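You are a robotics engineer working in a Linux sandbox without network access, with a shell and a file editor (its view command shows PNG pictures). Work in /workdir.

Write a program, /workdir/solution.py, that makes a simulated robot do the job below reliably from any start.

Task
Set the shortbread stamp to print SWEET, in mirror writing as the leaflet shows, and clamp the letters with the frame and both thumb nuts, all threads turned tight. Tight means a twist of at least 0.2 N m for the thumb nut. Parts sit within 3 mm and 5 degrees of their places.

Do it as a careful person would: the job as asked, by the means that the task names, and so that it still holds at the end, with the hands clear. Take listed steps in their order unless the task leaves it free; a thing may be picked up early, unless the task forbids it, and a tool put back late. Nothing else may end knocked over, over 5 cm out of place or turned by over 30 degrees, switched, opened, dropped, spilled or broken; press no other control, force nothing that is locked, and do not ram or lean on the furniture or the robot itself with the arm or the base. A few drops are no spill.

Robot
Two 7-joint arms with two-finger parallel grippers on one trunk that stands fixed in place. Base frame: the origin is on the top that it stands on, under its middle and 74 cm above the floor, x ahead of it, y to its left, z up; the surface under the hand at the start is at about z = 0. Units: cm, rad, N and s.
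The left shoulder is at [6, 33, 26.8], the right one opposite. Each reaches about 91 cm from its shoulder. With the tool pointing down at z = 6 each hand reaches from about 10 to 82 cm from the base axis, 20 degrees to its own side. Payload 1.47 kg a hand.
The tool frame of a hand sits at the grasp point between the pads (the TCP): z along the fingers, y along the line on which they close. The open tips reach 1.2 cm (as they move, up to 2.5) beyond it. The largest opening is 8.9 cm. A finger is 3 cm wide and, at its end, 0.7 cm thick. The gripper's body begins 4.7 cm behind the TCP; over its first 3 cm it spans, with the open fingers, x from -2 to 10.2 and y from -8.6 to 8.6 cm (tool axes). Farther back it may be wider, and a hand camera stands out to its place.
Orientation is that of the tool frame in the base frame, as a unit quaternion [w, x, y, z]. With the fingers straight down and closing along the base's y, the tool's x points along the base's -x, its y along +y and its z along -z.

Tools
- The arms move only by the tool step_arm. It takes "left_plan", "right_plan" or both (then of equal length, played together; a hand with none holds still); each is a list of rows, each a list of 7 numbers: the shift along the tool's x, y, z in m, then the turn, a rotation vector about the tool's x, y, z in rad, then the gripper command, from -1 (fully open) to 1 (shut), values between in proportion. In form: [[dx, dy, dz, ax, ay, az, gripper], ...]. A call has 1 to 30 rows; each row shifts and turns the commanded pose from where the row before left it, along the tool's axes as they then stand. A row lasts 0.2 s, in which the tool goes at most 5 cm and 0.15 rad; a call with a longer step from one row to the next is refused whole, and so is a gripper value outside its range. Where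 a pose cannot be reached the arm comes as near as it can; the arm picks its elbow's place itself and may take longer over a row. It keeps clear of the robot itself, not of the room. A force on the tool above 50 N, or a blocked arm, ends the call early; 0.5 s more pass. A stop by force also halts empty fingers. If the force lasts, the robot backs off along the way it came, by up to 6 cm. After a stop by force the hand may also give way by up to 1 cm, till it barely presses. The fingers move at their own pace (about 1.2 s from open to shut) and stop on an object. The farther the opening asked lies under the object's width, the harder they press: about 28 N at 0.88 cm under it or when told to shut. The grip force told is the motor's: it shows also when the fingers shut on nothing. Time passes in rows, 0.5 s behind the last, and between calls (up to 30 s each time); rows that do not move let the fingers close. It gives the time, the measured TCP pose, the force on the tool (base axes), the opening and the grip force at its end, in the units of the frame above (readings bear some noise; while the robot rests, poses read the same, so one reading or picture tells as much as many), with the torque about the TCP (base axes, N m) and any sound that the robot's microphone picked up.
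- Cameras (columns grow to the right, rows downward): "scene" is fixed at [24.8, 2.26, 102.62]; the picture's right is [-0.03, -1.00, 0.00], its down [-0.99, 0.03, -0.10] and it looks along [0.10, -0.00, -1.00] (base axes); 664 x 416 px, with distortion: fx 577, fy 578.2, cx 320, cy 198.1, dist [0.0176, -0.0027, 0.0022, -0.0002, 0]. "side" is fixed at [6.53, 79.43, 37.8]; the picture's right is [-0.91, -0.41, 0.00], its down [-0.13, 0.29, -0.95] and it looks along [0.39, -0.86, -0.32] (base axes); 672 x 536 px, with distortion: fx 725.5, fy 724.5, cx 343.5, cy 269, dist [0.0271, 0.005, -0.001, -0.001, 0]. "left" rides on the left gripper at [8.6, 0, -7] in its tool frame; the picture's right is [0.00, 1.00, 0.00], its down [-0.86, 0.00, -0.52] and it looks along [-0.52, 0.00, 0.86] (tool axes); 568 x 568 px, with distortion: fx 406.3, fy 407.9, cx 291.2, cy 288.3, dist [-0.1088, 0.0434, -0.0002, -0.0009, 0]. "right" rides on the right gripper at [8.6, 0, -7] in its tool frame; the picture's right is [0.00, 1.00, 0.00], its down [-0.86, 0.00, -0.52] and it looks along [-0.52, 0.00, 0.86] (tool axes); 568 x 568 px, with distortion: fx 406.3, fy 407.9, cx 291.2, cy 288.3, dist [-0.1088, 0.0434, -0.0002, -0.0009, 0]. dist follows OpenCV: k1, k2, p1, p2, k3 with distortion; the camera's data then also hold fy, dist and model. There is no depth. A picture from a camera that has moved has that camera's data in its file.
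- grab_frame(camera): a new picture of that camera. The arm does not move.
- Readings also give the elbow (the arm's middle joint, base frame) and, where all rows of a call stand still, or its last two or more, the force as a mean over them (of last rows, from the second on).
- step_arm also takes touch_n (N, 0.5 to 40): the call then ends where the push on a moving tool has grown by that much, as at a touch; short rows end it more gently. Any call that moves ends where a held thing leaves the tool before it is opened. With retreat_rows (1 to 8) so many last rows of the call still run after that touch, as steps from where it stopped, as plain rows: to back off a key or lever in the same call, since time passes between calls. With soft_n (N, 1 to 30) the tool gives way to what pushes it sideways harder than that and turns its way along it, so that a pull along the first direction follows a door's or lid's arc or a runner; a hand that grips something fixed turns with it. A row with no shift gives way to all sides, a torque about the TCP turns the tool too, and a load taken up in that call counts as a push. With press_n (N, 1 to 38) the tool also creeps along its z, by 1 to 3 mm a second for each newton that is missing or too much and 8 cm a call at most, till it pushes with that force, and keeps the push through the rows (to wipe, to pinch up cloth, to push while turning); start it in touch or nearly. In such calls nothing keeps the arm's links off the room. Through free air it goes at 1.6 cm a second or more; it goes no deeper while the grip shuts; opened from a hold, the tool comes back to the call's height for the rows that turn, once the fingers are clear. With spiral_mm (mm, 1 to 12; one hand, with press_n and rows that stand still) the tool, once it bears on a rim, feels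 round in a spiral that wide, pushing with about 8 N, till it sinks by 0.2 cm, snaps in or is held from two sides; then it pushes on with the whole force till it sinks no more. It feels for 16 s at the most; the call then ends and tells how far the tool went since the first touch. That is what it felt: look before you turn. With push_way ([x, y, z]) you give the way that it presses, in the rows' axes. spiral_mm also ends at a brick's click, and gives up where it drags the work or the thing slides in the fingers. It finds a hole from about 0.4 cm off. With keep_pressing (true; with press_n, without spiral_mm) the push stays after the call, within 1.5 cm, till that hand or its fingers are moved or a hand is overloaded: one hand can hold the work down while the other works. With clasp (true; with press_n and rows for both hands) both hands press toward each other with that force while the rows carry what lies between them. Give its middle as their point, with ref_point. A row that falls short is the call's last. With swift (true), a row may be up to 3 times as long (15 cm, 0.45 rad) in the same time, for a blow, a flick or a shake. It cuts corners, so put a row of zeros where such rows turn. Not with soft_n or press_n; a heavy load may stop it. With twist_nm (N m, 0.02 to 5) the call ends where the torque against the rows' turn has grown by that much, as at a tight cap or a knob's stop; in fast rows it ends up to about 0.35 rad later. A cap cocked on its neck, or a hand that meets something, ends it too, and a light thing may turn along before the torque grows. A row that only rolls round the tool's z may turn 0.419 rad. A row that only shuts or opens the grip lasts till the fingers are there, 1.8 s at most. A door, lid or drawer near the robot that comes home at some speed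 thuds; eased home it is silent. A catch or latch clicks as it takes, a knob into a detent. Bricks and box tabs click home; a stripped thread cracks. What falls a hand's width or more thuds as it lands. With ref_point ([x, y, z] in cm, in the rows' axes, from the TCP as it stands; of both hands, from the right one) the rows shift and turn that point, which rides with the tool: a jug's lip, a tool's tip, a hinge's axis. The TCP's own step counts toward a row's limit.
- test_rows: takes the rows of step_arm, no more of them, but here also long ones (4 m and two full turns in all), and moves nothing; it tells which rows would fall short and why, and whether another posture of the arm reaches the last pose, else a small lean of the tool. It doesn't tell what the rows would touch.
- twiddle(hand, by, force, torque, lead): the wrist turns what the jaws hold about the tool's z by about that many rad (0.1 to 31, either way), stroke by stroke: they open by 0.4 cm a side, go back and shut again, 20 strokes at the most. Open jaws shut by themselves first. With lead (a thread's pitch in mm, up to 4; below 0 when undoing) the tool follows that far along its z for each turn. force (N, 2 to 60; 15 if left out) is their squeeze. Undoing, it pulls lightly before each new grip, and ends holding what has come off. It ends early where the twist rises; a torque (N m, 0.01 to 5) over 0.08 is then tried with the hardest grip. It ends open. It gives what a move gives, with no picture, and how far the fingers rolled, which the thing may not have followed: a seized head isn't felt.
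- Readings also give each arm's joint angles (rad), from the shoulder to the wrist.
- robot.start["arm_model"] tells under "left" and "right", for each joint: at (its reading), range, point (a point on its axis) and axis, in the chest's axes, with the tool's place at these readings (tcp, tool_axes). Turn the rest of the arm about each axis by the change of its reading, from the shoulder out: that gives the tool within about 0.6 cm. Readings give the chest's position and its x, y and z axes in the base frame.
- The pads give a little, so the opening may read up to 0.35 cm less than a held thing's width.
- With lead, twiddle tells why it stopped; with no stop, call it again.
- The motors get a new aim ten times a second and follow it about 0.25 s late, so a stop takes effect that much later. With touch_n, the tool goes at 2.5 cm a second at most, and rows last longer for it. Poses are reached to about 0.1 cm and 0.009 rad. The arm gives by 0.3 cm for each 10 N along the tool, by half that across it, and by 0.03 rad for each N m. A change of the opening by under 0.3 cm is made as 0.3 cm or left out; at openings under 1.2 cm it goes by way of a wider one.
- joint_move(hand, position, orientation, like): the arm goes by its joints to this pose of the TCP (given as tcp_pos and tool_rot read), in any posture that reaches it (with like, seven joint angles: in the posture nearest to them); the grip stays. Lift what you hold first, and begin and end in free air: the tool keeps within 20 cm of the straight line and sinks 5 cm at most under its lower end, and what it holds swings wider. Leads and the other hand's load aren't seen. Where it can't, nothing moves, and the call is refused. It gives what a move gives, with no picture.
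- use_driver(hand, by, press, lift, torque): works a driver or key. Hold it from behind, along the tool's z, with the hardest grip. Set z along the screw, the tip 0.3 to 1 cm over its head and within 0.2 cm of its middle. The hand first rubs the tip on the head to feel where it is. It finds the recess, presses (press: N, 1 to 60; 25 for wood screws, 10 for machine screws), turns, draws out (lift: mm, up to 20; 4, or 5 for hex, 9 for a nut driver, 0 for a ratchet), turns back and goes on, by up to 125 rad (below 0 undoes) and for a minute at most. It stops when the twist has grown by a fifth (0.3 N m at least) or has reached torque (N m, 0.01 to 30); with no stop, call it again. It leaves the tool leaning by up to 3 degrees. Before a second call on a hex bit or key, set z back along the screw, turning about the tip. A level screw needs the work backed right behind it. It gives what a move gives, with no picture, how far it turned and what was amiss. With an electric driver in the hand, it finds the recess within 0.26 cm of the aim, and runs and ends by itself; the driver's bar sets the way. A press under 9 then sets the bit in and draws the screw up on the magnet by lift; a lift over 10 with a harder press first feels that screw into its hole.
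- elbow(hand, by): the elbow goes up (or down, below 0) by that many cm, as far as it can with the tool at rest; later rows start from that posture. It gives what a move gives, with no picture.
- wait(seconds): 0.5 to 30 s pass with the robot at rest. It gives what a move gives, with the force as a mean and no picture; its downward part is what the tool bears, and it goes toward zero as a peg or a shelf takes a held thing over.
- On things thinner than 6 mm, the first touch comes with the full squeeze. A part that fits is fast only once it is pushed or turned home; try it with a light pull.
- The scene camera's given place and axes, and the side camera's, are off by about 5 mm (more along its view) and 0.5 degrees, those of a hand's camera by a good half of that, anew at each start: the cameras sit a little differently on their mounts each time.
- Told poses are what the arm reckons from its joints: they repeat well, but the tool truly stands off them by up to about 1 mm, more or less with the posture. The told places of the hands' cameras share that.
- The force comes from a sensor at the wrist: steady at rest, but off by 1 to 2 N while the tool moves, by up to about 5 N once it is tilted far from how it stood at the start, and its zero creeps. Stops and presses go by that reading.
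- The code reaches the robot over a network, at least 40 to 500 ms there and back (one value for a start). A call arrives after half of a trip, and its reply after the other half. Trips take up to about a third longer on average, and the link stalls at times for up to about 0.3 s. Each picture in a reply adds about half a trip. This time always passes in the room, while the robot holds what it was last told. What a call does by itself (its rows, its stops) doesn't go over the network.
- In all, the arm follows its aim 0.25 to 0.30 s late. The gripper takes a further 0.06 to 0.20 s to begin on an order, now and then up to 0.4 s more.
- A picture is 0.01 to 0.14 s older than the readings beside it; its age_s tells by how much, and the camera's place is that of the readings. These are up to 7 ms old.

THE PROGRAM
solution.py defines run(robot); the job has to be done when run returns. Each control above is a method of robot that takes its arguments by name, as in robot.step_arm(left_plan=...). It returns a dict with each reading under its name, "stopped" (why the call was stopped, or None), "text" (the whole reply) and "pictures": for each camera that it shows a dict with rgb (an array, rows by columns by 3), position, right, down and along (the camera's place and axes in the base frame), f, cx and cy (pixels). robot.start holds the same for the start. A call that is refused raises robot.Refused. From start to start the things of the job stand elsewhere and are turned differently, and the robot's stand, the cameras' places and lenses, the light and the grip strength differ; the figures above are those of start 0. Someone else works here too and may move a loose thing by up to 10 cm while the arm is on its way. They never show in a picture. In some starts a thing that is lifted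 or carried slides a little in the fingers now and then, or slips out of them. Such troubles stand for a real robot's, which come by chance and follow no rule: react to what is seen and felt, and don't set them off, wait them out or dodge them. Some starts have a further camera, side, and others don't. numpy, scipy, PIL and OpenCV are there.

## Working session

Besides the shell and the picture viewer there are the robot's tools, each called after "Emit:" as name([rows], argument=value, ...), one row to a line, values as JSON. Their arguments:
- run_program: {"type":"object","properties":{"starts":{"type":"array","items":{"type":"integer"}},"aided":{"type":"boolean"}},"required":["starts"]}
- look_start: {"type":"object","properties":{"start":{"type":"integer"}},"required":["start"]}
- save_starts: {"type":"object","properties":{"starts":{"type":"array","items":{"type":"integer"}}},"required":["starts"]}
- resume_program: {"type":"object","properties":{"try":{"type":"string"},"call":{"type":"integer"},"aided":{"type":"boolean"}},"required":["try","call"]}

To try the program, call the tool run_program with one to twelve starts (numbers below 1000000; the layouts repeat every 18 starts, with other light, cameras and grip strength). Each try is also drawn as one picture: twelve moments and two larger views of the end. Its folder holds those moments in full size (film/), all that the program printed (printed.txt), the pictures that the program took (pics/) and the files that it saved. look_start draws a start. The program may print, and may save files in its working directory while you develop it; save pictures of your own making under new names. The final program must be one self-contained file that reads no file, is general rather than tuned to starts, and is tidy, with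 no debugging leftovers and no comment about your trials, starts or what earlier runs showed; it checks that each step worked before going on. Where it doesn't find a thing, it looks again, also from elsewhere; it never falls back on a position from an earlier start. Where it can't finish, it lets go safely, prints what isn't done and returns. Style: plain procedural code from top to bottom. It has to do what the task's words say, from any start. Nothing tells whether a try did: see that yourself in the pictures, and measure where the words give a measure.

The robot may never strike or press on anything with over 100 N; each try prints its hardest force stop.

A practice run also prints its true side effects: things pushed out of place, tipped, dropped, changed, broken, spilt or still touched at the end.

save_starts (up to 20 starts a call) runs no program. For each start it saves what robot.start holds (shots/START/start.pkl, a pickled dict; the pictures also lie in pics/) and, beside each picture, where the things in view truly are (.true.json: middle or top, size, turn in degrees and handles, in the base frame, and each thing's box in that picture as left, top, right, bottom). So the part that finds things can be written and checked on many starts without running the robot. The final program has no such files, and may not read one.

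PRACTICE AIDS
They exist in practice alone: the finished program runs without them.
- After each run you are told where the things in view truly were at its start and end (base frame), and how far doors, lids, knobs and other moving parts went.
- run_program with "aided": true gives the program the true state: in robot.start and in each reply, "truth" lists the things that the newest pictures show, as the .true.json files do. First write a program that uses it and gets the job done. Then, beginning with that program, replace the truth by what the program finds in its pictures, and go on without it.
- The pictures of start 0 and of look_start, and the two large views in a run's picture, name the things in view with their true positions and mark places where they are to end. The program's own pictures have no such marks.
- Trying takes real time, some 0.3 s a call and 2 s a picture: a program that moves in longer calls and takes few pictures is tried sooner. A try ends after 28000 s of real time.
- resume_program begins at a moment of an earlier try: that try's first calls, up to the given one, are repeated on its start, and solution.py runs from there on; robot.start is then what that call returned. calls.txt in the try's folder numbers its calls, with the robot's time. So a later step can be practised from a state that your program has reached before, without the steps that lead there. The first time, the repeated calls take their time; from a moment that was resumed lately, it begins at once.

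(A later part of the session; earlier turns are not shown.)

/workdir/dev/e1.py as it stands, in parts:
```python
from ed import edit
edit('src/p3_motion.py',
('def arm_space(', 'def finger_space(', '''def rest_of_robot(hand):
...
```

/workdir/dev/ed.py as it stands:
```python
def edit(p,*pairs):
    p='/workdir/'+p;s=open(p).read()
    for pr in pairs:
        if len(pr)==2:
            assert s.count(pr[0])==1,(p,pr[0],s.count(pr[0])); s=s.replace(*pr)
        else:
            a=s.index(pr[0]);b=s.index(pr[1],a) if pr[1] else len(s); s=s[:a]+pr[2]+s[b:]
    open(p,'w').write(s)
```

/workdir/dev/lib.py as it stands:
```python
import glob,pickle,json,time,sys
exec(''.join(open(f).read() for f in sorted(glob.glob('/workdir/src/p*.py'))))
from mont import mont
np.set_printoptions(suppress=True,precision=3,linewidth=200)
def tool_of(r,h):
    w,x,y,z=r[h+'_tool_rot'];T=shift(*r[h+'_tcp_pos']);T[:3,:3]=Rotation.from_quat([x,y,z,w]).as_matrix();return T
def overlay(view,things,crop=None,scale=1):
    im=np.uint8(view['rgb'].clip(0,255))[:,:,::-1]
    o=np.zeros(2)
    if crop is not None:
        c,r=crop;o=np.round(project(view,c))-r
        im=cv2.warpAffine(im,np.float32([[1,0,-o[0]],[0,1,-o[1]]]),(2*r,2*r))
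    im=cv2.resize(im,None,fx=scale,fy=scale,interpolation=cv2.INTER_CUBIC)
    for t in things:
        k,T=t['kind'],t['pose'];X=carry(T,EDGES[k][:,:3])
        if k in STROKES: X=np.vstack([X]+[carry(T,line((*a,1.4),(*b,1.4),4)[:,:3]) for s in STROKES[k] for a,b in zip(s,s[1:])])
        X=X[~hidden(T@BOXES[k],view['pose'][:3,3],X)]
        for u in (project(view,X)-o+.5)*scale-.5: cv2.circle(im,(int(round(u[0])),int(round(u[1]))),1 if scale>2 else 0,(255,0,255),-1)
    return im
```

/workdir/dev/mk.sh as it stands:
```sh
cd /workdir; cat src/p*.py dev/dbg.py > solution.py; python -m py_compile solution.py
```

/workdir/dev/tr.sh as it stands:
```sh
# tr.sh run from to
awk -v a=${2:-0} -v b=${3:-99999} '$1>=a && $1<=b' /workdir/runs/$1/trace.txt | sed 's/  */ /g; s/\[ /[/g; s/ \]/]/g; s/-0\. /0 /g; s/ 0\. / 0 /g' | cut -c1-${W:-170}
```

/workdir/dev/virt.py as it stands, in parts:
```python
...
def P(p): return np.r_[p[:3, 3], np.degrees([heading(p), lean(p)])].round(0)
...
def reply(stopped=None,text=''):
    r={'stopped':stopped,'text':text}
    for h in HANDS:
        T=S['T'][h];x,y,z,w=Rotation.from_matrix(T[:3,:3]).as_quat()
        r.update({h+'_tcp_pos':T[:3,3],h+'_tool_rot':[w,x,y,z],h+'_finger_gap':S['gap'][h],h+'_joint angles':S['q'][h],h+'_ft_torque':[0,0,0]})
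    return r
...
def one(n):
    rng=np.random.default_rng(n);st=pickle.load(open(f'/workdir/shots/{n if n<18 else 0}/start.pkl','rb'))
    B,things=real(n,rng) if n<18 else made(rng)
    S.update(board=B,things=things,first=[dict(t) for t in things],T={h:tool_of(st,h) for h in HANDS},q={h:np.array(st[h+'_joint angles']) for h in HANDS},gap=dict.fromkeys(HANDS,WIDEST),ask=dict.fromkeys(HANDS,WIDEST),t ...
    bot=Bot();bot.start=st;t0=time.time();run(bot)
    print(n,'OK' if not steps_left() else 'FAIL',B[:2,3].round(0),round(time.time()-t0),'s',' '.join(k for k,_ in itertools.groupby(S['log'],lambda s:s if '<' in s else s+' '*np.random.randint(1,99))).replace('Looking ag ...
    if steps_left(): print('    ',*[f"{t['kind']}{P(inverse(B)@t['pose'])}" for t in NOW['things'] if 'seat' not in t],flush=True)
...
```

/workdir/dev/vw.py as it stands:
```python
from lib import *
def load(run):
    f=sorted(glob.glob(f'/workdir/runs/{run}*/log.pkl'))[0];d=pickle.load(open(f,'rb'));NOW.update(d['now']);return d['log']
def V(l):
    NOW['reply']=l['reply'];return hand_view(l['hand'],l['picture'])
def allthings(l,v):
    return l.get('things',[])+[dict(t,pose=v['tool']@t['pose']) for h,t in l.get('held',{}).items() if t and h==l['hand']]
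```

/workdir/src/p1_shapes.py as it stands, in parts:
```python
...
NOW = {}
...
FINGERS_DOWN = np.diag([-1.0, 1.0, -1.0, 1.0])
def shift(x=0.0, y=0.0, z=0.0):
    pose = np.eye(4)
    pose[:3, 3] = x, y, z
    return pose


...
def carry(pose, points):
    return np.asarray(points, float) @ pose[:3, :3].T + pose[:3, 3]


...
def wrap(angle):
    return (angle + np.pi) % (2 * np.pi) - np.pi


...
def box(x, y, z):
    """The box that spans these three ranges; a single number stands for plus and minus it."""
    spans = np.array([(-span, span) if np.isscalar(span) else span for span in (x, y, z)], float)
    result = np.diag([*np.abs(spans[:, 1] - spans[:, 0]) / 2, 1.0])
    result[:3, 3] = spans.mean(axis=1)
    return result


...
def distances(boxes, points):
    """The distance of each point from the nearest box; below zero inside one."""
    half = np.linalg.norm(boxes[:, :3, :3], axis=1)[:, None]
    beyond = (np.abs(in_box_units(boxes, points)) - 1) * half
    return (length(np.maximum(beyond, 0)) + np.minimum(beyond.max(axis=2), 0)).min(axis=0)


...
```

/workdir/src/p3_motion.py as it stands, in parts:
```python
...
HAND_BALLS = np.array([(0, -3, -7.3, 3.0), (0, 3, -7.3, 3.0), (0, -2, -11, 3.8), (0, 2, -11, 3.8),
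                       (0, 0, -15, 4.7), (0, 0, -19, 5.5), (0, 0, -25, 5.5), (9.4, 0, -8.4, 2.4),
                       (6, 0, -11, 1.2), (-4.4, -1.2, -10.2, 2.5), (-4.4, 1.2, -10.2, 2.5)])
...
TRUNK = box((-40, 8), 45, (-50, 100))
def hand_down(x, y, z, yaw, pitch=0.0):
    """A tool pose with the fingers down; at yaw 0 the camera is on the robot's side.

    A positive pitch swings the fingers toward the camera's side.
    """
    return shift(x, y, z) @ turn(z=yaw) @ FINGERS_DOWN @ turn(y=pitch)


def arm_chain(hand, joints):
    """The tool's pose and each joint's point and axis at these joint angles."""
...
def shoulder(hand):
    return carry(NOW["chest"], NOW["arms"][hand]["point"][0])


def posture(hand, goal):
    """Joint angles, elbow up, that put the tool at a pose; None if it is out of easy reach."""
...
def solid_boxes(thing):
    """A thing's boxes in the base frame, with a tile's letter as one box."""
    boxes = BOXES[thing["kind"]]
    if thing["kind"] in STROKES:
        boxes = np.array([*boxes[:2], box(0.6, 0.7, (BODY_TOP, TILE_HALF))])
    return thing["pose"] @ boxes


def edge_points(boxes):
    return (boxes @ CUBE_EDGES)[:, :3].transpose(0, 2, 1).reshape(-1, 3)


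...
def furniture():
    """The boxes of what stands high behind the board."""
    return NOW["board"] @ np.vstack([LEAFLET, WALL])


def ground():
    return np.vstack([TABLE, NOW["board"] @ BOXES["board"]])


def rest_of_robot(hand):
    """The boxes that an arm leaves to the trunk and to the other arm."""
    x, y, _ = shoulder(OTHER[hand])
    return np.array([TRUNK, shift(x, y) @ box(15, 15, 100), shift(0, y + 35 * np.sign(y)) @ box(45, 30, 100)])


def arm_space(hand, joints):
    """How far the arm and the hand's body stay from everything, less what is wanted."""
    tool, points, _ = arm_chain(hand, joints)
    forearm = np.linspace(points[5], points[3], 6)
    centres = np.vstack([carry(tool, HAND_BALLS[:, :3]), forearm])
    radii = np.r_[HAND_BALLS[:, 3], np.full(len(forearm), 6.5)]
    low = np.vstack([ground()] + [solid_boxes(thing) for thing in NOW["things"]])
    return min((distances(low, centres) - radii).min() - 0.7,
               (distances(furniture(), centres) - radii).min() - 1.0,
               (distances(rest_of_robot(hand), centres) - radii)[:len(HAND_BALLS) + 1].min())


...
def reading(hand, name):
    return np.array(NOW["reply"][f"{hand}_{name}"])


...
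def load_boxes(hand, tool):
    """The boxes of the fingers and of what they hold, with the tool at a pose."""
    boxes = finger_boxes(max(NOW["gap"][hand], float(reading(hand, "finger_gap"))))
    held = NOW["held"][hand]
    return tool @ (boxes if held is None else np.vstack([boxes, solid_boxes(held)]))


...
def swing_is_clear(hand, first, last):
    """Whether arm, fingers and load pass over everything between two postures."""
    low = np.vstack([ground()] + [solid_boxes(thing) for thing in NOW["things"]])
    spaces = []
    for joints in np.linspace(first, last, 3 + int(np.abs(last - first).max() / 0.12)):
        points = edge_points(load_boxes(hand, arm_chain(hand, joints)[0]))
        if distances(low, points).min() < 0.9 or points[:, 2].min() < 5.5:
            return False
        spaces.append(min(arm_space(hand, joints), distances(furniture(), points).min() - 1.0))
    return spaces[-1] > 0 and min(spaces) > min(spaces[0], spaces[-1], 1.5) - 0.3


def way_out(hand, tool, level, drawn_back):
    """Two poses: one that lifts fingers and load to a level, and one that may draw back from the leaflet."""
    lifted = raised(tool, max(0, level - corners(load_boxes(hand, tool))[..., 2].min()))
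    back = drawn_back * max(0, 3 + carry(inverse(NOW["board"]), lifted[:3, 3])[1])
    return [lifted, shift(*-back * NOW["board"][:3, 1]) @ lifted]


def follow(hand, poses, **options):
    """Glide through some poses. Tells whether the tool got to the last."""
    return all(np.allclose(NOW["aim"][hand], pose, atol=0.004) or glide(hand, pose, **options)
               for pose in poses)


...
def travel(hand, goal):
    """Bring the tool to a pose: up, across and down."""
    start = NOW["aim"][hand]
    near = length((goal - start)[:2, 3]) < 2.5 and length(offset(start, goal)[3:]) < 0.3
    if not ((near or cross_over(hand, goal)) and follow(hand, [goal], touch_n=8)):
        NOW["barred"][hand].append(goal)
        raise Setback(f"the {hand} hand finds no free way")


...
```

```bash
cd /workdir/dev && cat > virt2.py <<'E'
import virt
from virt import *
_co=lib.cross_over;seen=[0]
def why(hand,j):
    tool, points, _ = arm_chain(hand, j)
    forearm = np.linspace(points[5], points[3], 6)
    centres = np.vstack([carry(tool, HAND_BALLS[:, :3]), forearm]);radii = np.r_[HAND_BALLS[:, 3], np.full(len(forearm), 6.5)]
    low = np.vstack([ground()] + [solid_boxes(thing) for thing in NOW["things"]]);pts=edge_points(load_boxes(hand,tool))
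    return [(distances(low, centres) - radii).min() - 0.7,(distances(furniture(), centres) - radii).min() - 1.0,(distances(rest_of_robot(hand), centres) - radii)[:len(HAND_BALLS) + 1].min(),distances(furniture(),pts).min()-1,distances(low,pts).min()-.9]
def cross_over(hand,goal):
    start=NOW['aim'][hand];r=_co(hand,goal)
    if not r and seen[0]<1:
        seen[0]+=1;print(' from',P(start@FINGERS_DOWN),'to',P(goal@FINGERS_DOWN))
        for level,db in ((6.5,0),(7,1),(13,0),(22,1),(28,0)):
            l,c=(way_out(hand,e,level,db) for e in(start,goal));a,b=posture(hand,l[-1]),posture(hand,c[-1])
            if a is None or b is None: print('  ',level,a is None,b is None);continue
            q=reading(hand,'joint angles');a[6]=q[6]+wrap(a[6]-q[6])
            W=np.array([why(hand,j) for j in np.linspace(a,b,20)]);print('  ',level,db,'q7',a[6].round(1),b[6].round(1),'ends',W[0,:4].min().round(1),W[-1,:4].min().round(1),'min',W.min(0).round(1))
    return r
lib.cross_over=cross_over
for n in sys.argv[1:]: seen[0]=0;one(int(n))
E
export OMP_NUM_THREADS=1 OPENBLAS_NUM_THREADS=1; python virt2.py 13 111 135 141 147 157 166 2>&1 | sed 's/  */ /g' | cut -c1-110
```

```text
 from [35. 27. 7. 10. 11.] to [ 34. 10. 8. -90. 61.]
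 6.5 0 q7 -2.0 -2.7 ends 0.8 6.6 min [ 6.6 17. -0.2 15.3 0.5]
 7 1 q7 -2.0 -2.7 ends 0.7 7.0 min [ 7. 17.2 -0.2 15.5 1. ]
 13 0 q7 -2.1 -2.5 ends 0.5 12.6 min [12.6 20.2 -0.6 18.5 8. ]
 22 1 q7 -2.1 -2.1 ends 0.2 12.6 min [21.3 24.7 -1. 23. 17.8]
 28 0 q7 -2.1 -1.9 ends 0.0 11.8 min [26.9 27.7 -1. 26. 23.5]
13 OK [46. 14.] 14 s b:l~ S:l W:l E:r~ <the right hand finds no free way.>~ E:l E:l T:l f:r n:r n:l 
 from [ 49. -8. 8. -90. 0.] to [ 28. 21. 8. -90. 0.]
 6.5 0 q7 -1.1 -0.4 ends 1.8 -0.7 min [ 8.1 5. -0.7 1.8 1.2]
 7 1 q7 -1.0 -0.4 ends 8.1 -0.7 min [ 8.6 11.2 -0.7 8.1 1.8]
 13 0 q7 -1.1 -0.4 ends 4.9 -0.7 min [14.6 8.1 -0.7 4.9 7.7]
 22 1 q7 -1.0 -0.4 ends 15.6 -0.7 min [23.6 18.7 -0.7 15.6 16.8]
 28 0 q7 -1.1 -0.4 ends 12.4 -0.7 min [29.6 15.6 -0.7 12.4 22.7]
111 OK [45. 15.] 14 s b:l~ S:l W:l E:l E:l~ E:l T:l f:r <the right hand finds no free way.>~ f:l n:r n:l 
 from [38. 22. 7. 0. 11.] to [ 39. 21. 10. -150. 61.]
 6.5 0 q7 -1.9 2.5 ends 4.0 0.7 min [ 6.8 15.7 -2.8 9. 3.6]
 7 1 q7 -1.9 2.5 ends 4.0 0.7 min [ 7.3 15.9 -2.8 9.2 4. ]
 13 0 q7 -1.9 2.3 ends 3.7 0.7 min [12.8 18.5 -2.4 11.7 9.2]
 22 1 q7 -2.0 2.0 ends 3.4 0.7 min [21.1 22.5 -1.7 15.7 17.6]
 28 0 q7 -2.0 1.8 ends 3.2 0.7 min [26.7 25.3 -1.3 18.5 23.4]
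135 OK [45. 16.] 24 s b:l~ S:l~ S:l W:l E:l~ E:l E:l~90 E:r~ <the right hand finds no free way.>~ E:l T:l f:r 
 from [ 40. -28. 10. -90. 0.] to [26. 52. 28. 69. 17.]
 6.5 0 q7 2.6 -2.8 ends 3.0 11.4 min [8.3 0.6 3. 0.4 1.2]
 7 1 q7 2.6 -2.8 ends 3.0 11.4 min [8.3 0.6 3. 0.4 1.2]
 13 0 q7 2.6 -2.8 ends 3.0 11.4 min [14.1 0.9 3. 2.6 6.9]
 22 True False
 28 True False
141 FAIL [ 45. -21.] 18 s b:r~ S:l <the left hand finds no free way.> <Not done: S tile, W tile, E tile, E til
 frame[21. 4. 2. 0. 0.] L[-24. 4. 1. 90. 0.] A[-29. -4. 1. 0. 0.] W[-12. -4. 1. 29. 0.] E[-17. -10. 1. 91. 0.]
 from [ 36. -20. 7. 7. 11.] to [ 33. -14. 8. -0. 11.]
 6.5 0 q7 -1.7 -1.8 ends 1.7 2.0 min [10.4 19.4 0.3 15.5 3.2]
 7 1 q7 -1.7 -1.8 ends 1.7 2.0 min [10.8 19.6 0.3 15.7 3.6]
 13 0 q7 -1.8 -1.9 ends 1.7 2.0 min [16.1 22.6 0.3 18.7 8.9]
 22 1 q7 -1.8 -1.9 ends 1.7 2.0 min [24.6 27.1 0.3 23.2 17.2]
 28 0 q7 -1.9 -2.0 ends 1.7 2.0 min [30.4 30.1 0.3 26.2 23. ]
147 OK [ 45. -10.] 18 s b:r~ S:l W:l E:l~ E:r E:l T:l f:r n:l~ <the left hand finds no free way.>~ n:r n:l 
 from [ 29. -12. 6. 62. 11.] to [ 31. -11. 9. 90. 61.]
 6.5 0 q7 -0.8 -2.7 ends 0.0 7.7 min [ 7.7 19.2 -2. 17.8 3.1]
 7 1 q7 -0.8 -2.7 ends 0.0 8.1 min [ 8.1 19.4 -2. 18. 3.6]
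 13 0 q7 -0.8 -2.5 ends 0.0 11.7 min [13.4 22.4 -2.6 21. 10. ]
 22 1 q7 -0.8 -2.1 ends 0.0 9.8 min [21.7 26.9 -3.1 25.5 18.4]
 28 0 q7 -0.9 -1.8 ends 0.0 9.1 min [27.1 29.9 -3.2 28.5 23.9]
157 OK [ 45. -20.] 30 s b:r~ S:l W:l~ <the left hand finds no free way.>~ W:r E:l E:l T:r f:r n:r n:r~ n:l 
 from [ 44. -8. 8. -90. 0.] to [ 23. 7. 8. -90. 0.]
 6.5 0 q7 -1.0 -0.4 ends 1.8 -0.1 min [ 8.1 5. -0.1 1.8 1.2]
 7 1 q7 -0.9 -0.4 ends 8.1 -0.1 min [ 8.6 11.3 -0.1 8.1 1.7]
 13 0 q7 -1.0 -0.4 ends 4.9 -0.1 min [14.6 8.1 -0.1 4.9 7.7]
 22 1 q7 -0.9 -0.4 ends 15.6 -0.1 min [23.6 18.7 -0.1 15.6 16.7]
 28 0 q7 -1.0 -0.4 ends 12.4 -0.1 min [29.6 15.6 -0.1 12.4 22.7]
166 OK [40. 15.] 19 s b:l~ S:l W:l~ W:l E:l~ E:l E:l T:l f:r <the right hand finds no free way.>~ f:l n:r n:l 
```

```bash
cd /workdir/dev && python - <<'E'
from ed import edit
edit('src/p3_motion.py',
('''    return np.array([TRUNK, shift(x, y) @ box(15, 15, 100), shift(0, y + 35 * np.sign(y)) @ box(45, 30, 100)])
''','''    return np.array([TRUNK, shift(x, y) @ box(15, 15, 100),
                     shift(0, y + 35 * np.sign(y)) @ box(45, 30, 100)])
'''),
('''def arm_space(hand, joints):
    """How far the arm and the hand's body stay from everything, less what is wanted."""
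''','''def arm_space(hand, joints, leeway=0.0):
    """How far the arm and the hand's body stay from everything, less what is wanted.

    leeway is how far they may reach into the margin around the rest of the robot.
    """
'''),
('''(distances(rest_of_robot(hand), centres) - radii)[:len(HAND_BALLS) + 1].min())''','''(distances(rest_of_robot(hand), centres) - radii)[:len(HAND_BALLS) + 1].min() + leeway)'''),
('''min(arm_space(hand, joints), distances''','''min(arm_space(hand, joints, 5), distances'''),
('''    if not ((near or cross_over(hand, goal)) and follow(hand, [goal], touch_n=8)):
''','''    detour = hand_down(32, 0.3 * shoulder(hand)[1], 22, 0)
    above = near or cross_over(hand, goal) or (cross_over(hand, detour) and cross_over(hand, goal))
    if not (above and follow(hand, [goal], touch_n=8)):
'''))
E
export OMP_NUM_THREADS=1 OPENBLAS_NUM_THREADS=1; (timeout 570 python virt.py 200-240 > /tmp/va.txt 2>&1 &) ; timeout 570 python virt.py 13 111 135 141 147 157 166 240-280 > /tmp/vb.txt 2>&1; cat /tmp/va.txt /tmp/vb.txt | grep -c ' s '; cat /tmp/va.txt /tmp/vb.txt | sed 's/  */ /g' | grep -E '<|no|^ |Error' | cut -c1-400
```

```text
64
245 OK [45. 9.] 23 s S:l W:l~90 W:l~ W:l E:l E:l <no T tile is to be seen.> T:l~ T:l f:r n:r n:l no close look at [58. 32. 1.]
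```

```bash
cd /workdir && sh dev/mk.sh
```

```text
(no output)
```

Emit:
run_program(starts=[11,551,554,557,541,545,546,547,550,552,556,549], aided=true)

```text
start 11: the program ran to its end; ended at 1252 s after 550 calls; force stops 0; side effects: none; picture: runs/017_start11/film.png
truly, at the start (base frame, cm): stamp block middle [38.3, 8.4, 2.8], turned -1.0 degrees; red letter tile middle [45.3, 23.1, 2.2], turned 58.0 degrees; blue letter tile middle [31.3, 42.1, 1.4], turned 129.0 degrees; yellow letter tile middle [57.9, 38.2, 0.8], turned 61.0 degrees; yellow letter tile middle [34.8, 22.7, 0.8], turned 142.0 degrees; green letter tile middle [30.6, 23.2, 1.4], turned -89.0 degrees; letter frame middle [49.5, -11.5, 2.3], turned -90.0 degrees; thumb nut middle [41.1, -16.4, 1.4], turned 7.0 degrees; thumb nut middle [38.4, -24.9, 0.6], turned 158.0 degrees; teal work board middle [45.3, 10.0, 1.0], turned -90.0 degrees; purple letter tile middle [49.3, 33.5, 2.2], turned 0.0 degrees; orange letter tile middle [40.8, 39.0, 2.2], turned -90.0 degrees; stamp leaflet middle [62.9, 10.0, 13.3], turned -90.0 degrees
truly, at the end (base frame, cm): stamp block middle [39.9, 6.5, 2.8], turned 95.0 degrees; red letter tile middle [40.2, 2.6, 3.8], turned 94.0 degrees; blue letter tile middle [40.1, 4.5, 3.8], turned -85.0 degrees; yellow letter tile middle [39.8, 8.4, 3.8], turned -86.0 degrees; yellow letter tile middle [39.9, 6.5, 3.8], turned -86.0 degrees; green letter tile middle [39.6, 10.4, 3.8], turned -85.0 degrees; letter frame middle [39.9, 6.5, 3.4], turned -85.0 degrees; thumb nut middle [40.6, -1.3, 4.2], turned 39.0 degrees; thumb nut middle [39.3, 14.2, 4.2], turned -167.0 degrees; orange letter tile middle [40.8, 39.0, 2.2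], turned -90.0 degrees; purple letter tile middle [49.3, 33.5, 2.2], turned 0.0 degrees
The stamp is set to print SWEET; the frame is on and both nuts are tight.

start 551: the program ran to its end; ended at 1028 s after 541 calls; force stops 0; side effects: none; picture: runs/017_start551/film.png
truly, at the start (base frame, cm): stamp block middle [38.3, 8.4, 2.8], turned -1.0 degrees; red letter tile middle [45.3, 23.1, 2.2], turned 58.0 degrees; blue letter tile middle [31.3, 42.1, 1.4], turned 129.0 degrees; yellow letter tile middle [57.9, 38.2, 0.8], turned 61.0 degrees; yellow letter tile middle [34.8, 22.7, 0.8], turned 142.0 degrees; green letter tile middle [30.6, 23.2, 1.4], turned -89.0 degrees; letter frame middle [49.5, -11.5, 2.3], turned -90.0 degrees; thumb nut middle [41.1, -16.4, 1.4], turned 7.0 degrees; thumb nut middle [38.4, -24.9, 0.6], turned 158.0 degrees; purple letter tile middle [49.3, 33.5, 2.2], turned 0.0 degrees; orange letter tile middle [40.8, 39.0, 2.2], turned -90.0 degrees; teal work board middle [45.3, 10.0, 1.0], turned -90.0 degrees; stamp leaflet middle [62.9, 10.0, 13.3], turned -90.0 degrees
truly, at the end (base frame, cm): stamp block middle [40.2, 6.0, 2.8], turned 90.0 degrees; red letter tile middle [40.2, 2.1, 3.8], turned 90.0 degrees; blue letter tile middle [40.2, 4.0, 3.8], turned -90.0 degrees; yellow letter tile middle [40.2, 7.9, 3.8], turned -90.0 degrees; yellow letter tile middle [40.2, 6.0, 3.8], turned -90.0 degrees; green letter tile middle [40.3, 9.9, 3.8], turned -91.0 degrees; letter frame middle [40.2, 6.0, 3.4], turned -90.0 degrees; thumb nut middle [40.2, -1.8, 4.3], turned 43.0 degrees; thumb nut middle [40.3, 13.8, 4.2], turned -174.0 degrees; orange letter tile middle [40.8, 39.0, 2.2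], turned -90.0 degrees; purple letter tile middle [49.3, 33.5, 2.2], turned 0.0 degrees
The stamp is set to print SWEET; the frame is on and both nuts are tight.

start 554: the program ran to its end; ended at 374 s after 121 calls; force stops 0; side effects: none; picture: runs/017_start554/film.png
truly, at the start (base frame, cm): stamp block middle [30.8, 18.4, 2.5], turned -85.0 degrees; red letter tile middle [27.5, 39.1, 1.4], turned -140.0 degrees; blue letter tile middle [41.0, 50.6, 2.2], turned -132.0 degrees; yellow letter tile middle [27.4, 43.8, 1.4], turned -126.0 degrees; yellow letter tile middle [28.7, 41.4, 0.8], turned 174.0 degrees; green letter tile middle [38.7, 24.1, 2.2], turned -126.0 degrees; letter frame middle [44.5, -1.5, 2.3], turned -90.0 degrees; thumb nut middle [37.9, 13.6, 1.4], turned 129.0 degrees; thumb nut middle [39.4, 5.4, 1.4], turned -172.0 degrees; stamp leaflet middle [57.9, 20.0, 13.3], turned -90.0 degrees; teal work board middle [40.3, 20.0, 1.0], turned -90.0 degrees
truly, at the end (base frame, cm): stamp block middle [30.8, 18.4, 2.5], turned -85.0 degrees; red letter tile middle [27.5, 39.1, 1.4], turned -140.0 degrees; blue letter tile middle [41.0, 50.6, 2.2], turned -132.0 degrees; yellow letter tile middle [27.4, 43.8, 1.4], turned -126.0 degrees; yellow letter tile middle [28.7, 41.4, 0.8], turned 174.0 degrees; green letter tile middle [38.7, 24.1, 2.2], turned -126.0 degrees; letter frame middle [44.5, -1.5, 2.3], turned -90.0 degrees; thumb nut middle [37.9, 13.6, 1.4], turned 129.0 degrees; thumb nut middle [39.4, 5.4, 1.4], turned -172.0 degrees; teal work board middle [40.3, 20.0, 1.0], turned -90.0 degrees; stamp leaflet middle [57.9, 20.0, 13.3], turned -90.0 degrees; purple letter tile middle [44.3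, 43.5, 2.2], turned 0.0 degrees; orange letter tile middle [35.8, 49.0, 2.2], turned -90.0 degrees
Looking again: the fingers cannot get at the block.
Looking again: the fingers cannot get at the block.
Looking again: the fingers cannot get at the block.
Looking again: the fingers cannot get at the block.
Looking again: the fingers cannot get at the block.
dev: enough

start 557: the program ran to its end; ended at 792 s after 405 calls; force stops 0; side effects: none; picture: runs/017_start557/film.png
truly, at the start (base frame, cm): stamp block middle [38.9, -19.8, 2.8], turned 22.0 degrees; red letter tile middle [50.4, -5.1, 2.2], turned -108.0 degrees; blue letter tile middle [45.9, -6.3, 2.2], turned 153.0 degrees; yellow letter tile middle [41.6, 14.9, 1.4], turned 172.0 degrees; yellow letter tile middle [46.0, -1.4, 2.2], turned 153.0 degrees; green letter tile middle [51.3, 10.2, 2.2], turned 169.0 degrees; letter frame middle [49.5, -41.5, 2.3], turned -90.0 degrees; thumb nut middle [36.0, -41.0, 0.9], turned 109.0 degrees; thumb nut middle [40.8, -53.9, 1.0], turned 17.0 degrees; purple letter tile middle [49.3, 3.5, 2.2], turned 0.0 degrees; orange letter tile middle [40.8, 9.0, 2.2], turned -90.0 degrees; stamp leaflet middle [62.9, -20.0, 13.3], turned -90.0 degrees; teal work board middle [45.3, -20.0, 1.0], turned -90.0 degrees
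truly, at the end (base frame, cm): stamp block middle [34.0, -17.8, 2.5], turned 98.0 degrees; red letter tile middle [33.3, -21.8, 2.3], turned -82.0 degrees; blue letter tile middle [33.0, -19.9, 2.3], turned -82.0 degrees; yellow letter tile middle [32.5, -16.0, 2.4], turned -82.0 degrees; yellow letter tile middle [32.8, -18.0, 2.4], turned -82.0 degrees; green letter tile middle [32.2, -14.1, 2.4], turned -82.0 degrees; letter frame middle [32.9, -17.8, 2.4], turned -83.0 degrees; thumb nut middle [40.2, -6.0, 1.4], turned -144.0 degrees; thumb nut middle [40.8, -53.9, 1.0], turned 17.0 degrees; teal work board middle [45.3, -20.0, 1.0], turned -90.0 degrees; stamp leaflet middle [62.9, -20.0, 13.3], turned -90.0 degrees; purple letter tile middle [49.3, 3.5, 2.2], turned 0.0 degrees; orange letter tile middle [40.8, 9.0, 2.2], turned -90.0 degrees
Looking again: the nut slipped out of the fingers.
Looking again: the block is not where it was.
Looking again: something is in the way on the free spot.
Looking again: the block is not where it was.
Looking again: the block is not where it was.
dev: enough

start 541: the program ran to its end; ended at 1072 s after 529 calls; force stops 0; side effects: none; picture: runs/017_start541/film.png
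truly, at the start (base frame, cm): stamp block middle [39.7, 13.3, 2.8], turned 73.0 degrees; red letter tile middle [50.4, 51.3, 2.2], turned 115.0 degrees; blue letter tile middle [32.9, 38.0, 1.4], turned -158.0 degrees; yellow letter tile middle [31.1, 22.5, 1.4], turned 31.0 degrees; yellow letter tile middle [39.4, 45.5, 2.2], turned 119.0 degrees; green letter tile middle [40.9, 60.7, 1.4], turned -83.0 degrees; letter frame middle [49.5, -1.5, 2.3], turned -90.0 degrees; thumb nut middle [48.6, 16.1, 1.4], turned 20.0 degrees; thumb nut middle [42.1, -0.5, 1.4], turned 143.0 degrees; stamp leaflet middle [62.9, 20.0, 13.3], turned -90.0 degrees; teal work board middle [45.3, 20.0, 1.0], turned -90.0 degrees; orange letter tile middle [40.8, 49.0, 2.2], turned -90.0 degrees; purple letter tile middle [49.3, 43.5, 2.2], turned 0.0 degrees
truly, at the end (base frame, cm): stamp block middle [40.2, 16.0, 2.8], turned -90.0 degrees; red letter tile middle [40.2, 12.1, 3.8], turned -90.0 degrees; blue letter tile middle [40.2, 14.0, 3.8], turned -91.0 degrees; yellow letter tile middle [40.3, 16.0, 3.8], turned -90.0 degrees; yellow letter tile middle [40.2, 18.0, 3.8], turned -90.0 degrees; green letter tile middle [40.2, 19.9, 3.8], turned -90.0 degrees; letter frame middle [40.2, 16.0, 3.4], turned -91.0 degrees; thumb nut middle [40.3, 23.8, 4.2], turned -15.0 degrees; thumb nut middle [40.2, 8.2, 4.2], turned 139.0 degrees; orange letter tile middle [40.8, 49.0, 2.2], turned -90.0 degrees; purple letter tile middle [49.3, 43.5, 2.2], turned 0.0 degrees
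Looking again: the S tile has moved.
The stamp is set to print SWEET; the frame is on and both nuts are tight.

start 545: the program ran to its end; ended at 928 s after 372 calls; force stops 0; side effects: none; picture: runs/017_start545/film.png
truly, at the start (base frame, cm): stamp block middle [42.0, 16.9, 2.8], turned 27.0 degrees; red letter tile middle [45.0, 37.1, 2.2], turned 171.0 degrees; blue letter tile middle [47.8, 52.2, 2.2], turned -52.0 degrees; yellow letter tile middle [47.8, 27.6, 2.2], turned 6.0 degrees; yellow letter tile middle [38.2, 44.3, 2.2], turned 165.0 degrees; green letter tile middle [32.5, 31.9, 1.4], turned 48.0 degrees; letter frame middle [49.5, -1.5, 2.3], turned -90.0 degrees; thumb nut middle [42.6, -4.6, 1.4], turned 16.0 degrees; thumb nut middle [37.4, -14.6, 0.6], turned 116.0 degrees; orange letter tile middle [40.8, 49.0, 2.2], turned -90.0 degrees; purple letter tile middle [49.3, 43.5, 2.2], turned 0.0 degrees; teal work board middle [45.3, 20.0, 1.0], turned -90.0 degrees; stamp leaflet middle [62.9, 20.0, 13.3], turned -90.0 degrees
truly, at the end (base frame, cm): stamp block middle [40.9, 16.3, 2.8], turned 90.0 degrees; red letter tile middle [40.9, 12.4, 3.8], turned 90.0 degrees; blue letter tile middle [40.9, 14.3, 3.8], turned -90.0 degrees; yellow letter tile middle [40.9, 16.3, 3.8], turned -90.0 degrees; yellow letter tile middle [40.9, 18.3, 3.8], turned -90.0 degrees; green letter tile middle [40.9, 20.3, 3.8], turned -90.0 degrees; letter frame middle [41.0, 16.3, 3.5], turned -90.0 degrees; thumb nut middle [42.6, -4.6, 1.4], turned 16.0 degrees; thumb nut middle [37.4, -14.6, 0.6], turned 116.0 degrees; teal work board middle [45.3, 20.0, 1.0], turned -90.0 degrees; stamp leaflet middle [62.9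, 20.0, 13.3], turned -90.0 degrees; purple letter tile middle [49.3, 43.5, 2.2], turned 0.0 degrees; orange letter tile middle [40.8, 49.0, 2.2], turned -90.0 degrees
Looking again: the fingers did not shut on the frame as they should.
Looking again: the fingers met something on their way down.
Looking again: the S tile has left the block.
Looking again: the W tile has left the block.
Looking again: the E tile has left the block.
dev: enough

start 546: the program ran to its end; ended at 933 s after 474 calls; force stops 0; side effects: none; picture: runs/017_start546/film.png
truly, at the start (base frame, cm): stamp block middle [42.8, 10.2, 2.8], turned -89.0 degrees; red letter tile middle [35.9, 22.9, 1.4], turned 175.0 degrees; blue letter tile middle [31.1, 16.3, 1.4], turned 109.0 degrees; yellow letter tile middle [35.9, 33.8, 1.4], turned -56.0 degrees; yellow letter tile middle [48.6, 52.5, 1.4], turned 129.0 degrees; green letter tile middle [30.3, 23.9, 1.4], turned 40.0 degrees; letter frame middle [50.3, -11.2, 2.3], turned -89.0 degrees; thumb nut middle [49.6, 10.3, 1.4], turned 94.0 degrees; thumb nut middle [38.2, -15.2, 1.4], turned -131.0 degrees; stamp leaflet middle [63.4, 10.5, 13.3], turned -89.0 degrees; teal work board middle [45.8, 10.2, 1.0], turned -89.0 degrees; purple letter tile middle [49.5, 33.8, 2.2], turned 1.0 degrees; orange letter tile middle [40.9, 39.2, 2.2], turned -89.0 degrees
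truly, at the end (base frame, cm): stamp block middle [42.5, 9.9, 2.8], turned -89.0 degrees; red letter tile middle [42.6, 6.0, 3.8], turned -90.0 degrees; blue letter tile middle [42.5, 8.0, 3.8], turned -89.0 degrees; yellow letter tile middle [42.5, 9.9, 3.8], turned -89.0 degrees; yellow letter tile middle [42.5, 11.9, 3.8], turned -89.0 degrees; green letter tile middle [42.4, 13.8, 3.8], turned -89.0 degrees; letter frame middle [42.5, 9.9, 3.4], turned -89.0 degrees; thumb nut middle [42.6, 2.1, 4.2], turned 107.0 degrees; thumb nut middle [42.4, 17.7, 4.2], turned -98.0 degrees; orange letter tile middle [40.9, 39.2, 2.2], turned -89.0 degrees; purple letter tile middle [49.5, 33.8, 2.2], turned 1.0 degrees
The stamp is set to print SWEET; the frame is on and both nuts are tight.

start 547: the program ran to its end; ended at 1129 s after 538 calls; force stops 0; side effects: none; picture: runs/017_start547/film.png
truly, at the start (base frame, cm): stamp block middle [36.0, 15.3, 2.7], turned 27.0 degrees; red letter tile middle [30.5, 39.9, 1.4], turned 174.0 degrees; blue letter tile middle [52.7, 43.2, 2.2], turned -105.0 degrees; yellow letter tile middle [35.9, 50.7, 1.4], turned 2.0 degrees; yellow letter tile middle [47.8, 49.7, 1.4], turned 170.0 degrees; green letter tile middle [30.0, 29.3, 1.4], turned -166.0 degrees; letter frame middle [49.5, -6.5, 2.3], turned -90.0 degrees; thumb nut middle [44.4, -7.0, 1.4], turned -80.0 degrees; thumb nut middle [49.5, 11.8, 1.4], turned 137.0 degrees; stamp leaflet middle [62.9, 15.0, 13.3], turned -90.0 degrees; teal work board middle [45.3, 15.0, 1.0], turned -90.0 degrees; orange letter tile middle [40.8, 44.0, 2.2], turned -90.0 degrees; purple letter tile middle [49.3, 38.5, 2.2], turned 0.0 degrees
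truly, at the end (base frame, cm): stamp block middle [40.4, 10.7, 2.8], turned -90.0 degrees; red letter tile middle [40.4, 6.8, 3.8], turned 89.0 degrees; blue letter tile middle [40.4, 8.8, 3.8], turned -90.0 degrees; yellow letter tile middle [40.5, 12.7, 3.8], turned -91.0 degrees; yellow letter tile middle [40.5, 10.7, 3.8], turned -91.0 degrees; green letter tile middle [40.5, 14.6, 3.8], turned -90.0 degrees; letter frame middle [40.5, 10.8, 3.4], turned -90.0 degrees; thumb nut middle [40.4, 2.9, 4.2], turned -82.0 degrees; thumb nut middle [40.5, 18.5, 4.2], turned 106.0 degrees; orange letter tile middle [40.8, 44.0, 2.2], turned -90.0 degrees; purple letter tile middle [49.3, 38.5, 2.2], turned 0.0 degrees
Looking again: the E tile slipped out of the fingers.
The stamp is set to print SWEET; the frame is on and both nuts are tight.

start 550: the program ran to its end; ended at 1136 s after 660 calls; force stops 0; side effects: none; picture: runs/017_start550/film.png
truly, at the start (base frame, cm): stamp block middle [39.9, 14.7, 2.8], turned -9.0 degrees; red letter tile middle [48.6, 26.9, 2.2], turned -150.0 degrees; blue letter tile middle [45.2, 46.3, 2.2], turned 14.0 degrees; yellow letter tile middle [30.4, 28.7, 1.4], turned 57.0 degrees; yellow letter tile middle [34.1, 21.1, 0.8], turned 176.0 degrees; green letter tile middle [38.6, 54.7, 1.4], turned 2.0 degrees; letter frame middle [49.5, -1.5, 2.3], turned -90.0 degrees; thumb nut middle [42.4, -4.6, 1.4], turned 116.0 degrees; thumb nut middle [37.3, 4.7, 1.4], turned -110.0 degrees; stamp leaflet middle [62.9, 20.0, 13.3], turned -90.0 degrees; teal work board middle [45.3, 20.0, 1.0], turned -90.0 degrees; orange letter tile middle [40.8, 49.0, 2.2], turned -90.0 degrees; purple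 letter tile middle [49.3, 43.5, 2.2], turned 0.0 degrees
truly, at the end (base frame, cm): stamp block middle [42.3, 17.7, 2.8], turned -90.0 degrees; red letter tile middle [42.3, 13.8, 3.8], turned 90.0 degrees; blue letter tile middle [42.3, 15.7, 3.8], turned -90.0 degrees; yellow letter tile middle [42.4, 19.6, 3.8], turned -90.0 degrees; yellow letter tile middle [42.3, 17.7, 3.8], turned -90.0 degrees; green letter tile middle [42.4, 21.6, 3.8], turned -90.0 degrees; letter frame middle [42.4, 17.7, 3.4], turned -90.0 degrees; thumb nut middle [42.3, 25.5, 4.2], turned 148.0 degrees; thumb nut middle [42.4, 9.9, 4.3], turned -108.0 degrees; orange letter tile middle [40.8, 49.0, 2.2], turned -90.0 degrees; purple letter tile middle [49.3, 43.5, 2.2], turned 0.0 degrees
Looking again: the left hand finds no free way.
Looking again: the left hand finds no free way.
Looking again: the left hand finds no free way.
The stamp is set to print SWEET; the frame is on and both nuts are tight.

start 552: the program ran to its end; ended at 1097 s after 522 calls; force stops 0; side effects: none; picture: runs/017_start552/film.png
truly, at the start (base frame, cm): stamp block middle [36.5, 7.9, 2.7], turned -18.0 degrees; red letter tile middle [31.2, 16.9, 1.4], turned 10.0 degrees; blue letter tile middle [42.0, 34.1, 2.2], turned 51.0 degrees; yellow letter tile middle [50.7, 52.1, 1.4], turned 172.0 degrees; yellow letter tile middle [33.1, 24.2, 1.4], turned -54.0 degrees; green letter tile middle [45.4, 28.0, 2.2], turned -136.0 degrees; letter frame middle [49.7, -8.3, 2.3], turned -90.0 degrees; thumb nut middle [43.0, -15.7, 1.4], turned 171.0 degrees; thumb nut middle [41.0, -10.4, 1.4], turned 129.0 degrees; orange letter tile middle [41.4, 42.2, 2.2],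 turned -90.0 degrees; purple letter tile middle [49.9, 36.7, 2.2], turned 0.0 degrees; teal work board middle [45.7, 13.2, 1.0], turned -90.0 degrees; stamp leaflet middle [63.3, 13.1, 13.3], turned -90.0 degrees
truly, at the end (base frame, cm): stamp block middle [40.6, 9.4, 2.8], turned 89.0 degrees; red letter tile middle [40.5, 5.5, 3.8], turned 88.0 degrees; blue letter tile middle [40.6, 7.4, 3.8], turned -91.0 degrees; yellow letter tile middle [40.6, 11.4, 3.8], turned -91.0 degrees; yellow letter tile middle [40.6, 9.4, 3.8], turned -91.0 degrees; green letter tile middle [40.7, 13.3, 3.8], turned -91.0 degrees; letter frame middle [40.6, 9.5, 3.4], turned -92.0 degrees; thumb nut middle [40.8, 17.2, 4.2], turned -166.0 degrees; thumb nut middle [40.4, 1.6, 4.2], turned 125.0 degrees; orange letter tile middle [41.4, 42.2, 2.2], turned -90.0 degrees; purple letter tile middle [49.9, 36.7, 2.2], turned 0.0 degrees
Looking again: the W tile has moved.
The stamp is set to print SWEET; the frame is on and both nuts are tight.

start 556: the program ran to its end; ended at 1012 s after 529 calls; force stops 0; side effects: none; picture: runs/017_start556/film.png
truly, at the start (base frame, cm): stamp block middle [42.3, 10.0, 2.8], turned -90.0 degrees; red letter tile middle [31.6, 16.8, 1.4], turned -51.0 degrees; blue letter tile middle [47.7, 14.1, 2.2], turned 169.0 degrees; yellow letter tile middle [35.8, 34.1, 1.4], turned -68.0 degrees; yellow letter tile middle [37.9, 44.4, 1.4], turned -172.0 degrees; green letter tile middle [32.1, 21.6, 1.4], turned -7.0 degrees; letter frame middle [49.5, -11.5, 2.3], turned -90.0 degrees; thumb nut middle [47.6, 0.7, 1.4], turned -97.0 degrees; thumb nut middle [43.3, -11.7, 1.4], turned -88.0 degrees; teal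 work board middle [45.3, 10.0, 1.0], turned -90.0 degrees; stamp leaflet middle [62.9, 10.0, 13.3], turned -90.0 degrees; orange letter tile middle [40.8, 39.0, 2.2], turned -90.0 degrees
truly, at the end (base frame, cm): stamp block middle [42.0, 9.9, 2.8], turned -91.0 degrees; red letter tile middle [41.9, 6.0, 3.8], turned -91.0 degrees; blue letter tile middle [41.9, 7.9, 3.8], turned -91.0 degrees; yellow letter tile middle [41.9, 9.9, 3.8], turned -91.0 degrees; yellow letter tile middle [41.9, 11.8, 3.8], turned -91.0 degrees; green letter tile middle [42.0, 13.8, 3.8], turned -91.0 degrees; letter frame middle [41.9, 9.9, 3.4], turned -91.0 degrees; thumb nut middle [41.9, 2.1, 4.2], turned -102.0 degrees; thumb nut middle [42.0, 17.7, 4.2], turned -64.0 degrees; orange letter tile middle [40.8, 39.0, 2.2], turned -90.0 degrees; purple letter tile middle [49.3, 33.5, 2.2], turned 0.0 degrees
Looking again: the S tile has moved.
The stamp is set to print SWEET; the frame is on and both nuts are tight.

start 549: the program ran to its end; ended at 1266 s after 611 calls; force stops 0; side effects: none; picture: runs/017_start549/film.png
truly, at the start (base frame, cm): stamp block middle [37.3, 15.0, 2.8], turned -90.0 degrees; red letter tile middle [33.6, 27.7, 2.2], turned 20.0 degrees; blue letter tile middle [35.9, 47.5, 2.2], turned -16.0 degrees; yellow letter tile middle [41.5, 45.7, 2.2], turned 77.0 degrees; yellow letter tile middle [30.1, 17.6, 0.8], turned 2.0 degrees; green letter tile middle [44.3, 16.3, 2.2], turned 85.0 degrees; letter frame middle [44.5, -6.5, 2.3], turned -90.0 degrees; thumb nut middle [39.9, -19.8, 0.6], turned 17.0 degrees; thumb nut middle [33.7, -18.6, 1.1], turned -11.0 degrees; purple letter tile middle [44.3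, 38.5, 2.2], turned 0.0 degrees; stamp leaflet middle [57.9, 15.0, 13.3], turned -90.0 degrees; orange letter tile middle [35.8, 44.0, 2.2], turned -90.0 degrees; teal work board middle [40.3, 15.0, 1.0], turned -90.0 degrees
truly, at the end (base frame, cm): stamp block middle [37.0, 14.8, 2.8], turned -90.0 degrees; red letter tile middle [37.0, 10.9, 3.8], turned 90.0 degrees; blue letter tile middle [37.0, 12.8, 3.8], turned -89.0 degrees; yellow letter tile middle [37.0, 16.7, 3.8], turned -89.0 degrees; yellow letter tile middle [37.0, 14.8, 3.8], turned -90.0 degrees; green letter tile middle [37.0, 18.7, 3.8], turned -90.0 degrees; letter frame middle [36.9, 14.7, 3.4], turned -90.0 degrees; thumb nut middle [37.0, 22.6, 4.2], turned 136.0 degrees; thumb nut middle [37.0, 7.0, 4.3], turned 26.0 degrees; orange letter tile middle [37.2, 41.5, 1.6], turned 4.0 degrees; purple letter tile middle [44.3, 38.5, 2.2], turned 0.0 degrees
Looking again: the nut slipped out of the fingers.
The stamp is set to print SWEET; the frame is on and both nuts are tight.
```

```bash
cd /workdir && sh dev/tr.sh 017_start554 0 160; echo; W=200 sh dev/tr.sh 017_start557 430 800; echo; sh dev/tr.sh 017_start545 380 800
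```

```text
53.3 survey #4 block [30.7 18.3 2.8 -85.3 10.3] 0.00; frame [44.5 -1.6 2.5 -90.1 1.7] 0.00; E [28.8 41.3 0.8 -7.1 90.] 0.07; T [38.7 24. 2.2 -127.6 0.] 0.05; W [41.1 50.6
88.4 inspect_plate #6 block [30.73 18.35 2.87 -85.21 10.24]
88.4 SETBACK lay_block/relay the fingers cannot get at the block
138.5 survey #11 block [30.8 18.4 3. -85.1 10.6] 0.00; frame [44.5 -1.5 2.5 -90.1 1.] 0.00; E [28.8 41.3 0.8 -70.6 90.] 0.11; S [27.5 39.1 1.4 38. 0.] 0.19; L [44.4 43.5 

433.5 feel_in True [-0.02 -0.01 -0.05 -0.02 -0.06 0.27]
449.7 track #44 True 1 [0.04 -0.07 0.01 0 0 -0.16]
449.7 find #44 T [40.1 -18.1 3.8 -89.2 1.3] 0.16 False [-0.08 -0.06 0.12]
468.7 inspect_plate #46 frame [49.46 -41.49 2.46 -89.91 0.18]
468.7 find #46 frame [49.5 -41.5 2.5 -89.9 0.2] 0.00 None 
484.8 track #47 True 1 [0. 0.04 0 0. 0 -0.06]
484.8 sight #47 [0. 0.04 0 0. 0 -0.06]
492.5 take right frame gap 4.41 24.5 [2. 0 1.72] q7 -1.84
495.9 check_hold #48 [-0.01 0.02 -0.09 -0.49 -0.57 -0.09]
495.9 track #48 True 1 [0.03 0.06 0 0 0. -0.09]
505.5 feel_in True [0.02 0.08 -0.16 0.01 -0.25 -0.1]
517.1 inspect_plate #50 frame [40.22 -21.96 3.6 -89.71 0.54]
517.1 find #50 frame [40.2 -22. 3.6 -89.7 0.5] 0.00 None [-0.02 0 -0.02]
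529.9 find #52 nut [36. -41. 0.9 -90.3 18.8] 0.28 False 
547.7 sight #53 [-0.01 0.1 -0.03 0 0 -0.]
555.5 take right nut gap 2.56 23.7 [0.53 0 2.72] q7 0.454
556.8 > ['put_down'] joint_move stopped (right hand): the held thing left the tool
559.0 SETBACK relay/put_down the nut slipped out of the fingers
602.7 survey #58 block [40.2 -22. 3.2 -89.7 2.1] 0.00; A [40.8 9. 2.2 -89.3 0.] 0.07; L [49.3 3.5 2.2 0.2 0.] 0.05; nut [33.2 -33.1 0.5 3.7 0.] 0.02; nut [40.8 -53.6 1.8 -9.9 22.9] 0.06
618.2 inspect_plate #60 block [40.25 -21.97 3.16 -89.7 0.52]
632.2 find #62 nut [33.2 -33.1 0.6 -89.9 0.] 0.07 True 
646.0 sight #63 [-0.01 -0.01 0 0. 0 0.]
653.5 take right nut gap 2.53 23.7 [0. 0 2.22] q7 -2.595
657.8 check_hold #64 [0. 0 0.01 0.03 1.24 0.]
657.8 track #64 False 0 [0. 0 0. 0 0. 0.]
657.8 SETBACK insert/line_up the block is not where it was
663.4 check_hold #65 [-0.01 0 0 0.09 -0.07 0.]
666.4 SETBACK clear_hands/put_aside/put_down something is in the way on the free spot
673.9 check_hold #66 [-0.02 -0.01 0.06 0.06 -9.53 0.02]
682.6 put_down right [40.18 -5.96 1.35 0.07 0.]
714.2 survey #71 block [34.4 -17.7 2.7 -80.6 16.2] 0.00; nut [40.2 -5.9 1.4 -4.2 0.] 0.03; L [49.3 3.5 2.2 -1. 0.] 0.05; A [40.7 9. 2.2 -90.5 0.] 0.09; E [32.2 -16.3 1. -77.6 100.3] 0.08; W [32.9 -19.
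734.6 SETBACK lay_block/inspect_plate the block is not where it was
773.7 survey #78 block [34.4 -17.7 2.7 -80.6 16.2] 0.00; L [49.3 3.6 2.2 -0.7 0.] 0.05; A [40.7 9.1 2.2 -88.1 0.] 0.07; nut [40.2 -5.9 1.4 -4.3 0.] 0.03; W [33. -19.7 1.4 95.6 0.] 0.27; nut [30.9 -16.
791.9 SETBACK lay_block/inspect_plate the block is not where it was
791.9 real 1120 cpu 110

394.4 find #30 E [38.3 44.3 2.2 163.8 0.] 0.10 True 
409.6 sight #31 [-0.04 -0.01 0 0 0 0.91]
418.8 take left E gap 1.81 24.4 [-0.8 0 2.38] q7 -0.593
426.9 check_hold #32 [0.01 0 0.04 -0.01 -0.5 0.04]
426.9 track #32 True 1 [-0.01 0.03 -0.01 0 0 0.06]
435.1 feel_in True [-0.01 0 -0.09 0.01 0.14 0.13]
452.3 track #34 True 1 [0.01 -0.02 0.01 0 0. -0.09]
452.3 find #34 E [40.4 18.2 3.8 -89.2 3.7] 0.10 False [-0.02 -0.01 0.01]
469.0 find #36 T [32.5 31.9 1.4 47.8 0.] 0.13 True 
483.5 sight #37 [-0.02 -0.03 0 0 0 1.66]
492.6 take left T gap 1.81 24.0 [-0.8 0 2.38] q7 -2.204
502.7 check_hold #38 [-0.06 0 0.05 0.01 -5.54 -0.02]
502.7 track #38 True 1 [-0.02 0.01 -0.02 0 0. 0.08]
509.4 > ['feel_in'] step_arm pressed
513.1 feel_in True [0.03 0.06 -0.14 -0.11 0.05 0.1]
531.6 track #40 True 1 [-0.05 0 0.01 0 0 -0.12]
531.6 find #40 T [40.4 20.3 3.9 -88.8 1.5] 0.14 False [-0.01 0.09 0.14]
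553.2 inspect_plate #42 frame [49.61 -1.63 2.46 -90.11 0.39]
553.2 find #42 frame [49.6 -1.6 2.5 -90.1 0.4] 0.00 None 
563.7 track #43 True 1 [-0.16 -0.05 0 0. 0 -0.04]
563.7 sight #43 [-0.16 -0.05 0 0. 0 -0.04]
572.9 take right frame gap 4.4 26.1 [2. 0 1.72] q7 -0.944
577.8 check_hold #44 [0.1 -0.03 -0.12 0.1 -0.14 0.19]
577.8 track #44 True 1 [0.1 0.08 0 0. 0 -0.22]
589.5 feel_in True [0.02 -0.02 -0.07 -0.1 -0.14 0.04]
605.6 inspect_plate #46 frame [40.4 16.38 3.78 -90.13 5.8]
605.6 find #46 frame [40.4 16.4 3.8 -90.1 5.8] 0.00 None [-0.07 0.12 0.12]
617.7 track #47 True 1 [0.04 -0.03 -0.03 0 0 -0.03]
617.7 sight #47 [0.04 -0.03 -0.03 0 0 -0.03]
623.4 > ['take'] step_arm stopped in row 1 (left hand): the held thing left the tool
625.1 SETBACK relay/take the fingers did not shut on the frame as they should
680.6 survey #52 block [40.5 16.3 3.2 -90.1 0.] 0.00; frame [40.9 16.3 3.9 -89.9 1.] 0.00; L [49.3 43.5 2.2 -1.2 0.] 0.06; A [40.8 49. 2.2 -92.3 0.] 0.14; nut [42.6 -4.6 
703.8 inspect_plate #54 block [40.72 16.34 3.28 -89.96 13.24]
717.2 track #55 True 1 [0.03 -0.83 0 0 0 -0.16]
717.2 sight #55 [0.03 -0.83 0 0 0 -0.16]
719.6 > ['reach_round'] step_arm stopped in row 9 (right hand): touch
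722.2 SETBACK lay_block/relay/take/reach_round the fingers met something on their way down
768.7 survey #60 block [39.9 16.3 3.1 -90.1 13.2] 0.00; frame [41. 16.4 3.8 -89.9 1.3] 0.00; L [49.3 43.6 2.2 -0.1 0.] 0.06; A [40.8 49.1 2.2 -89.6 0.] 0.16; E [41. 17.6 
792.5 inspect_plate #62 block [39.79 16.28 2.81 -89.93 2.75]
792.5 SETBACK lay_block the S tile has left the block
```

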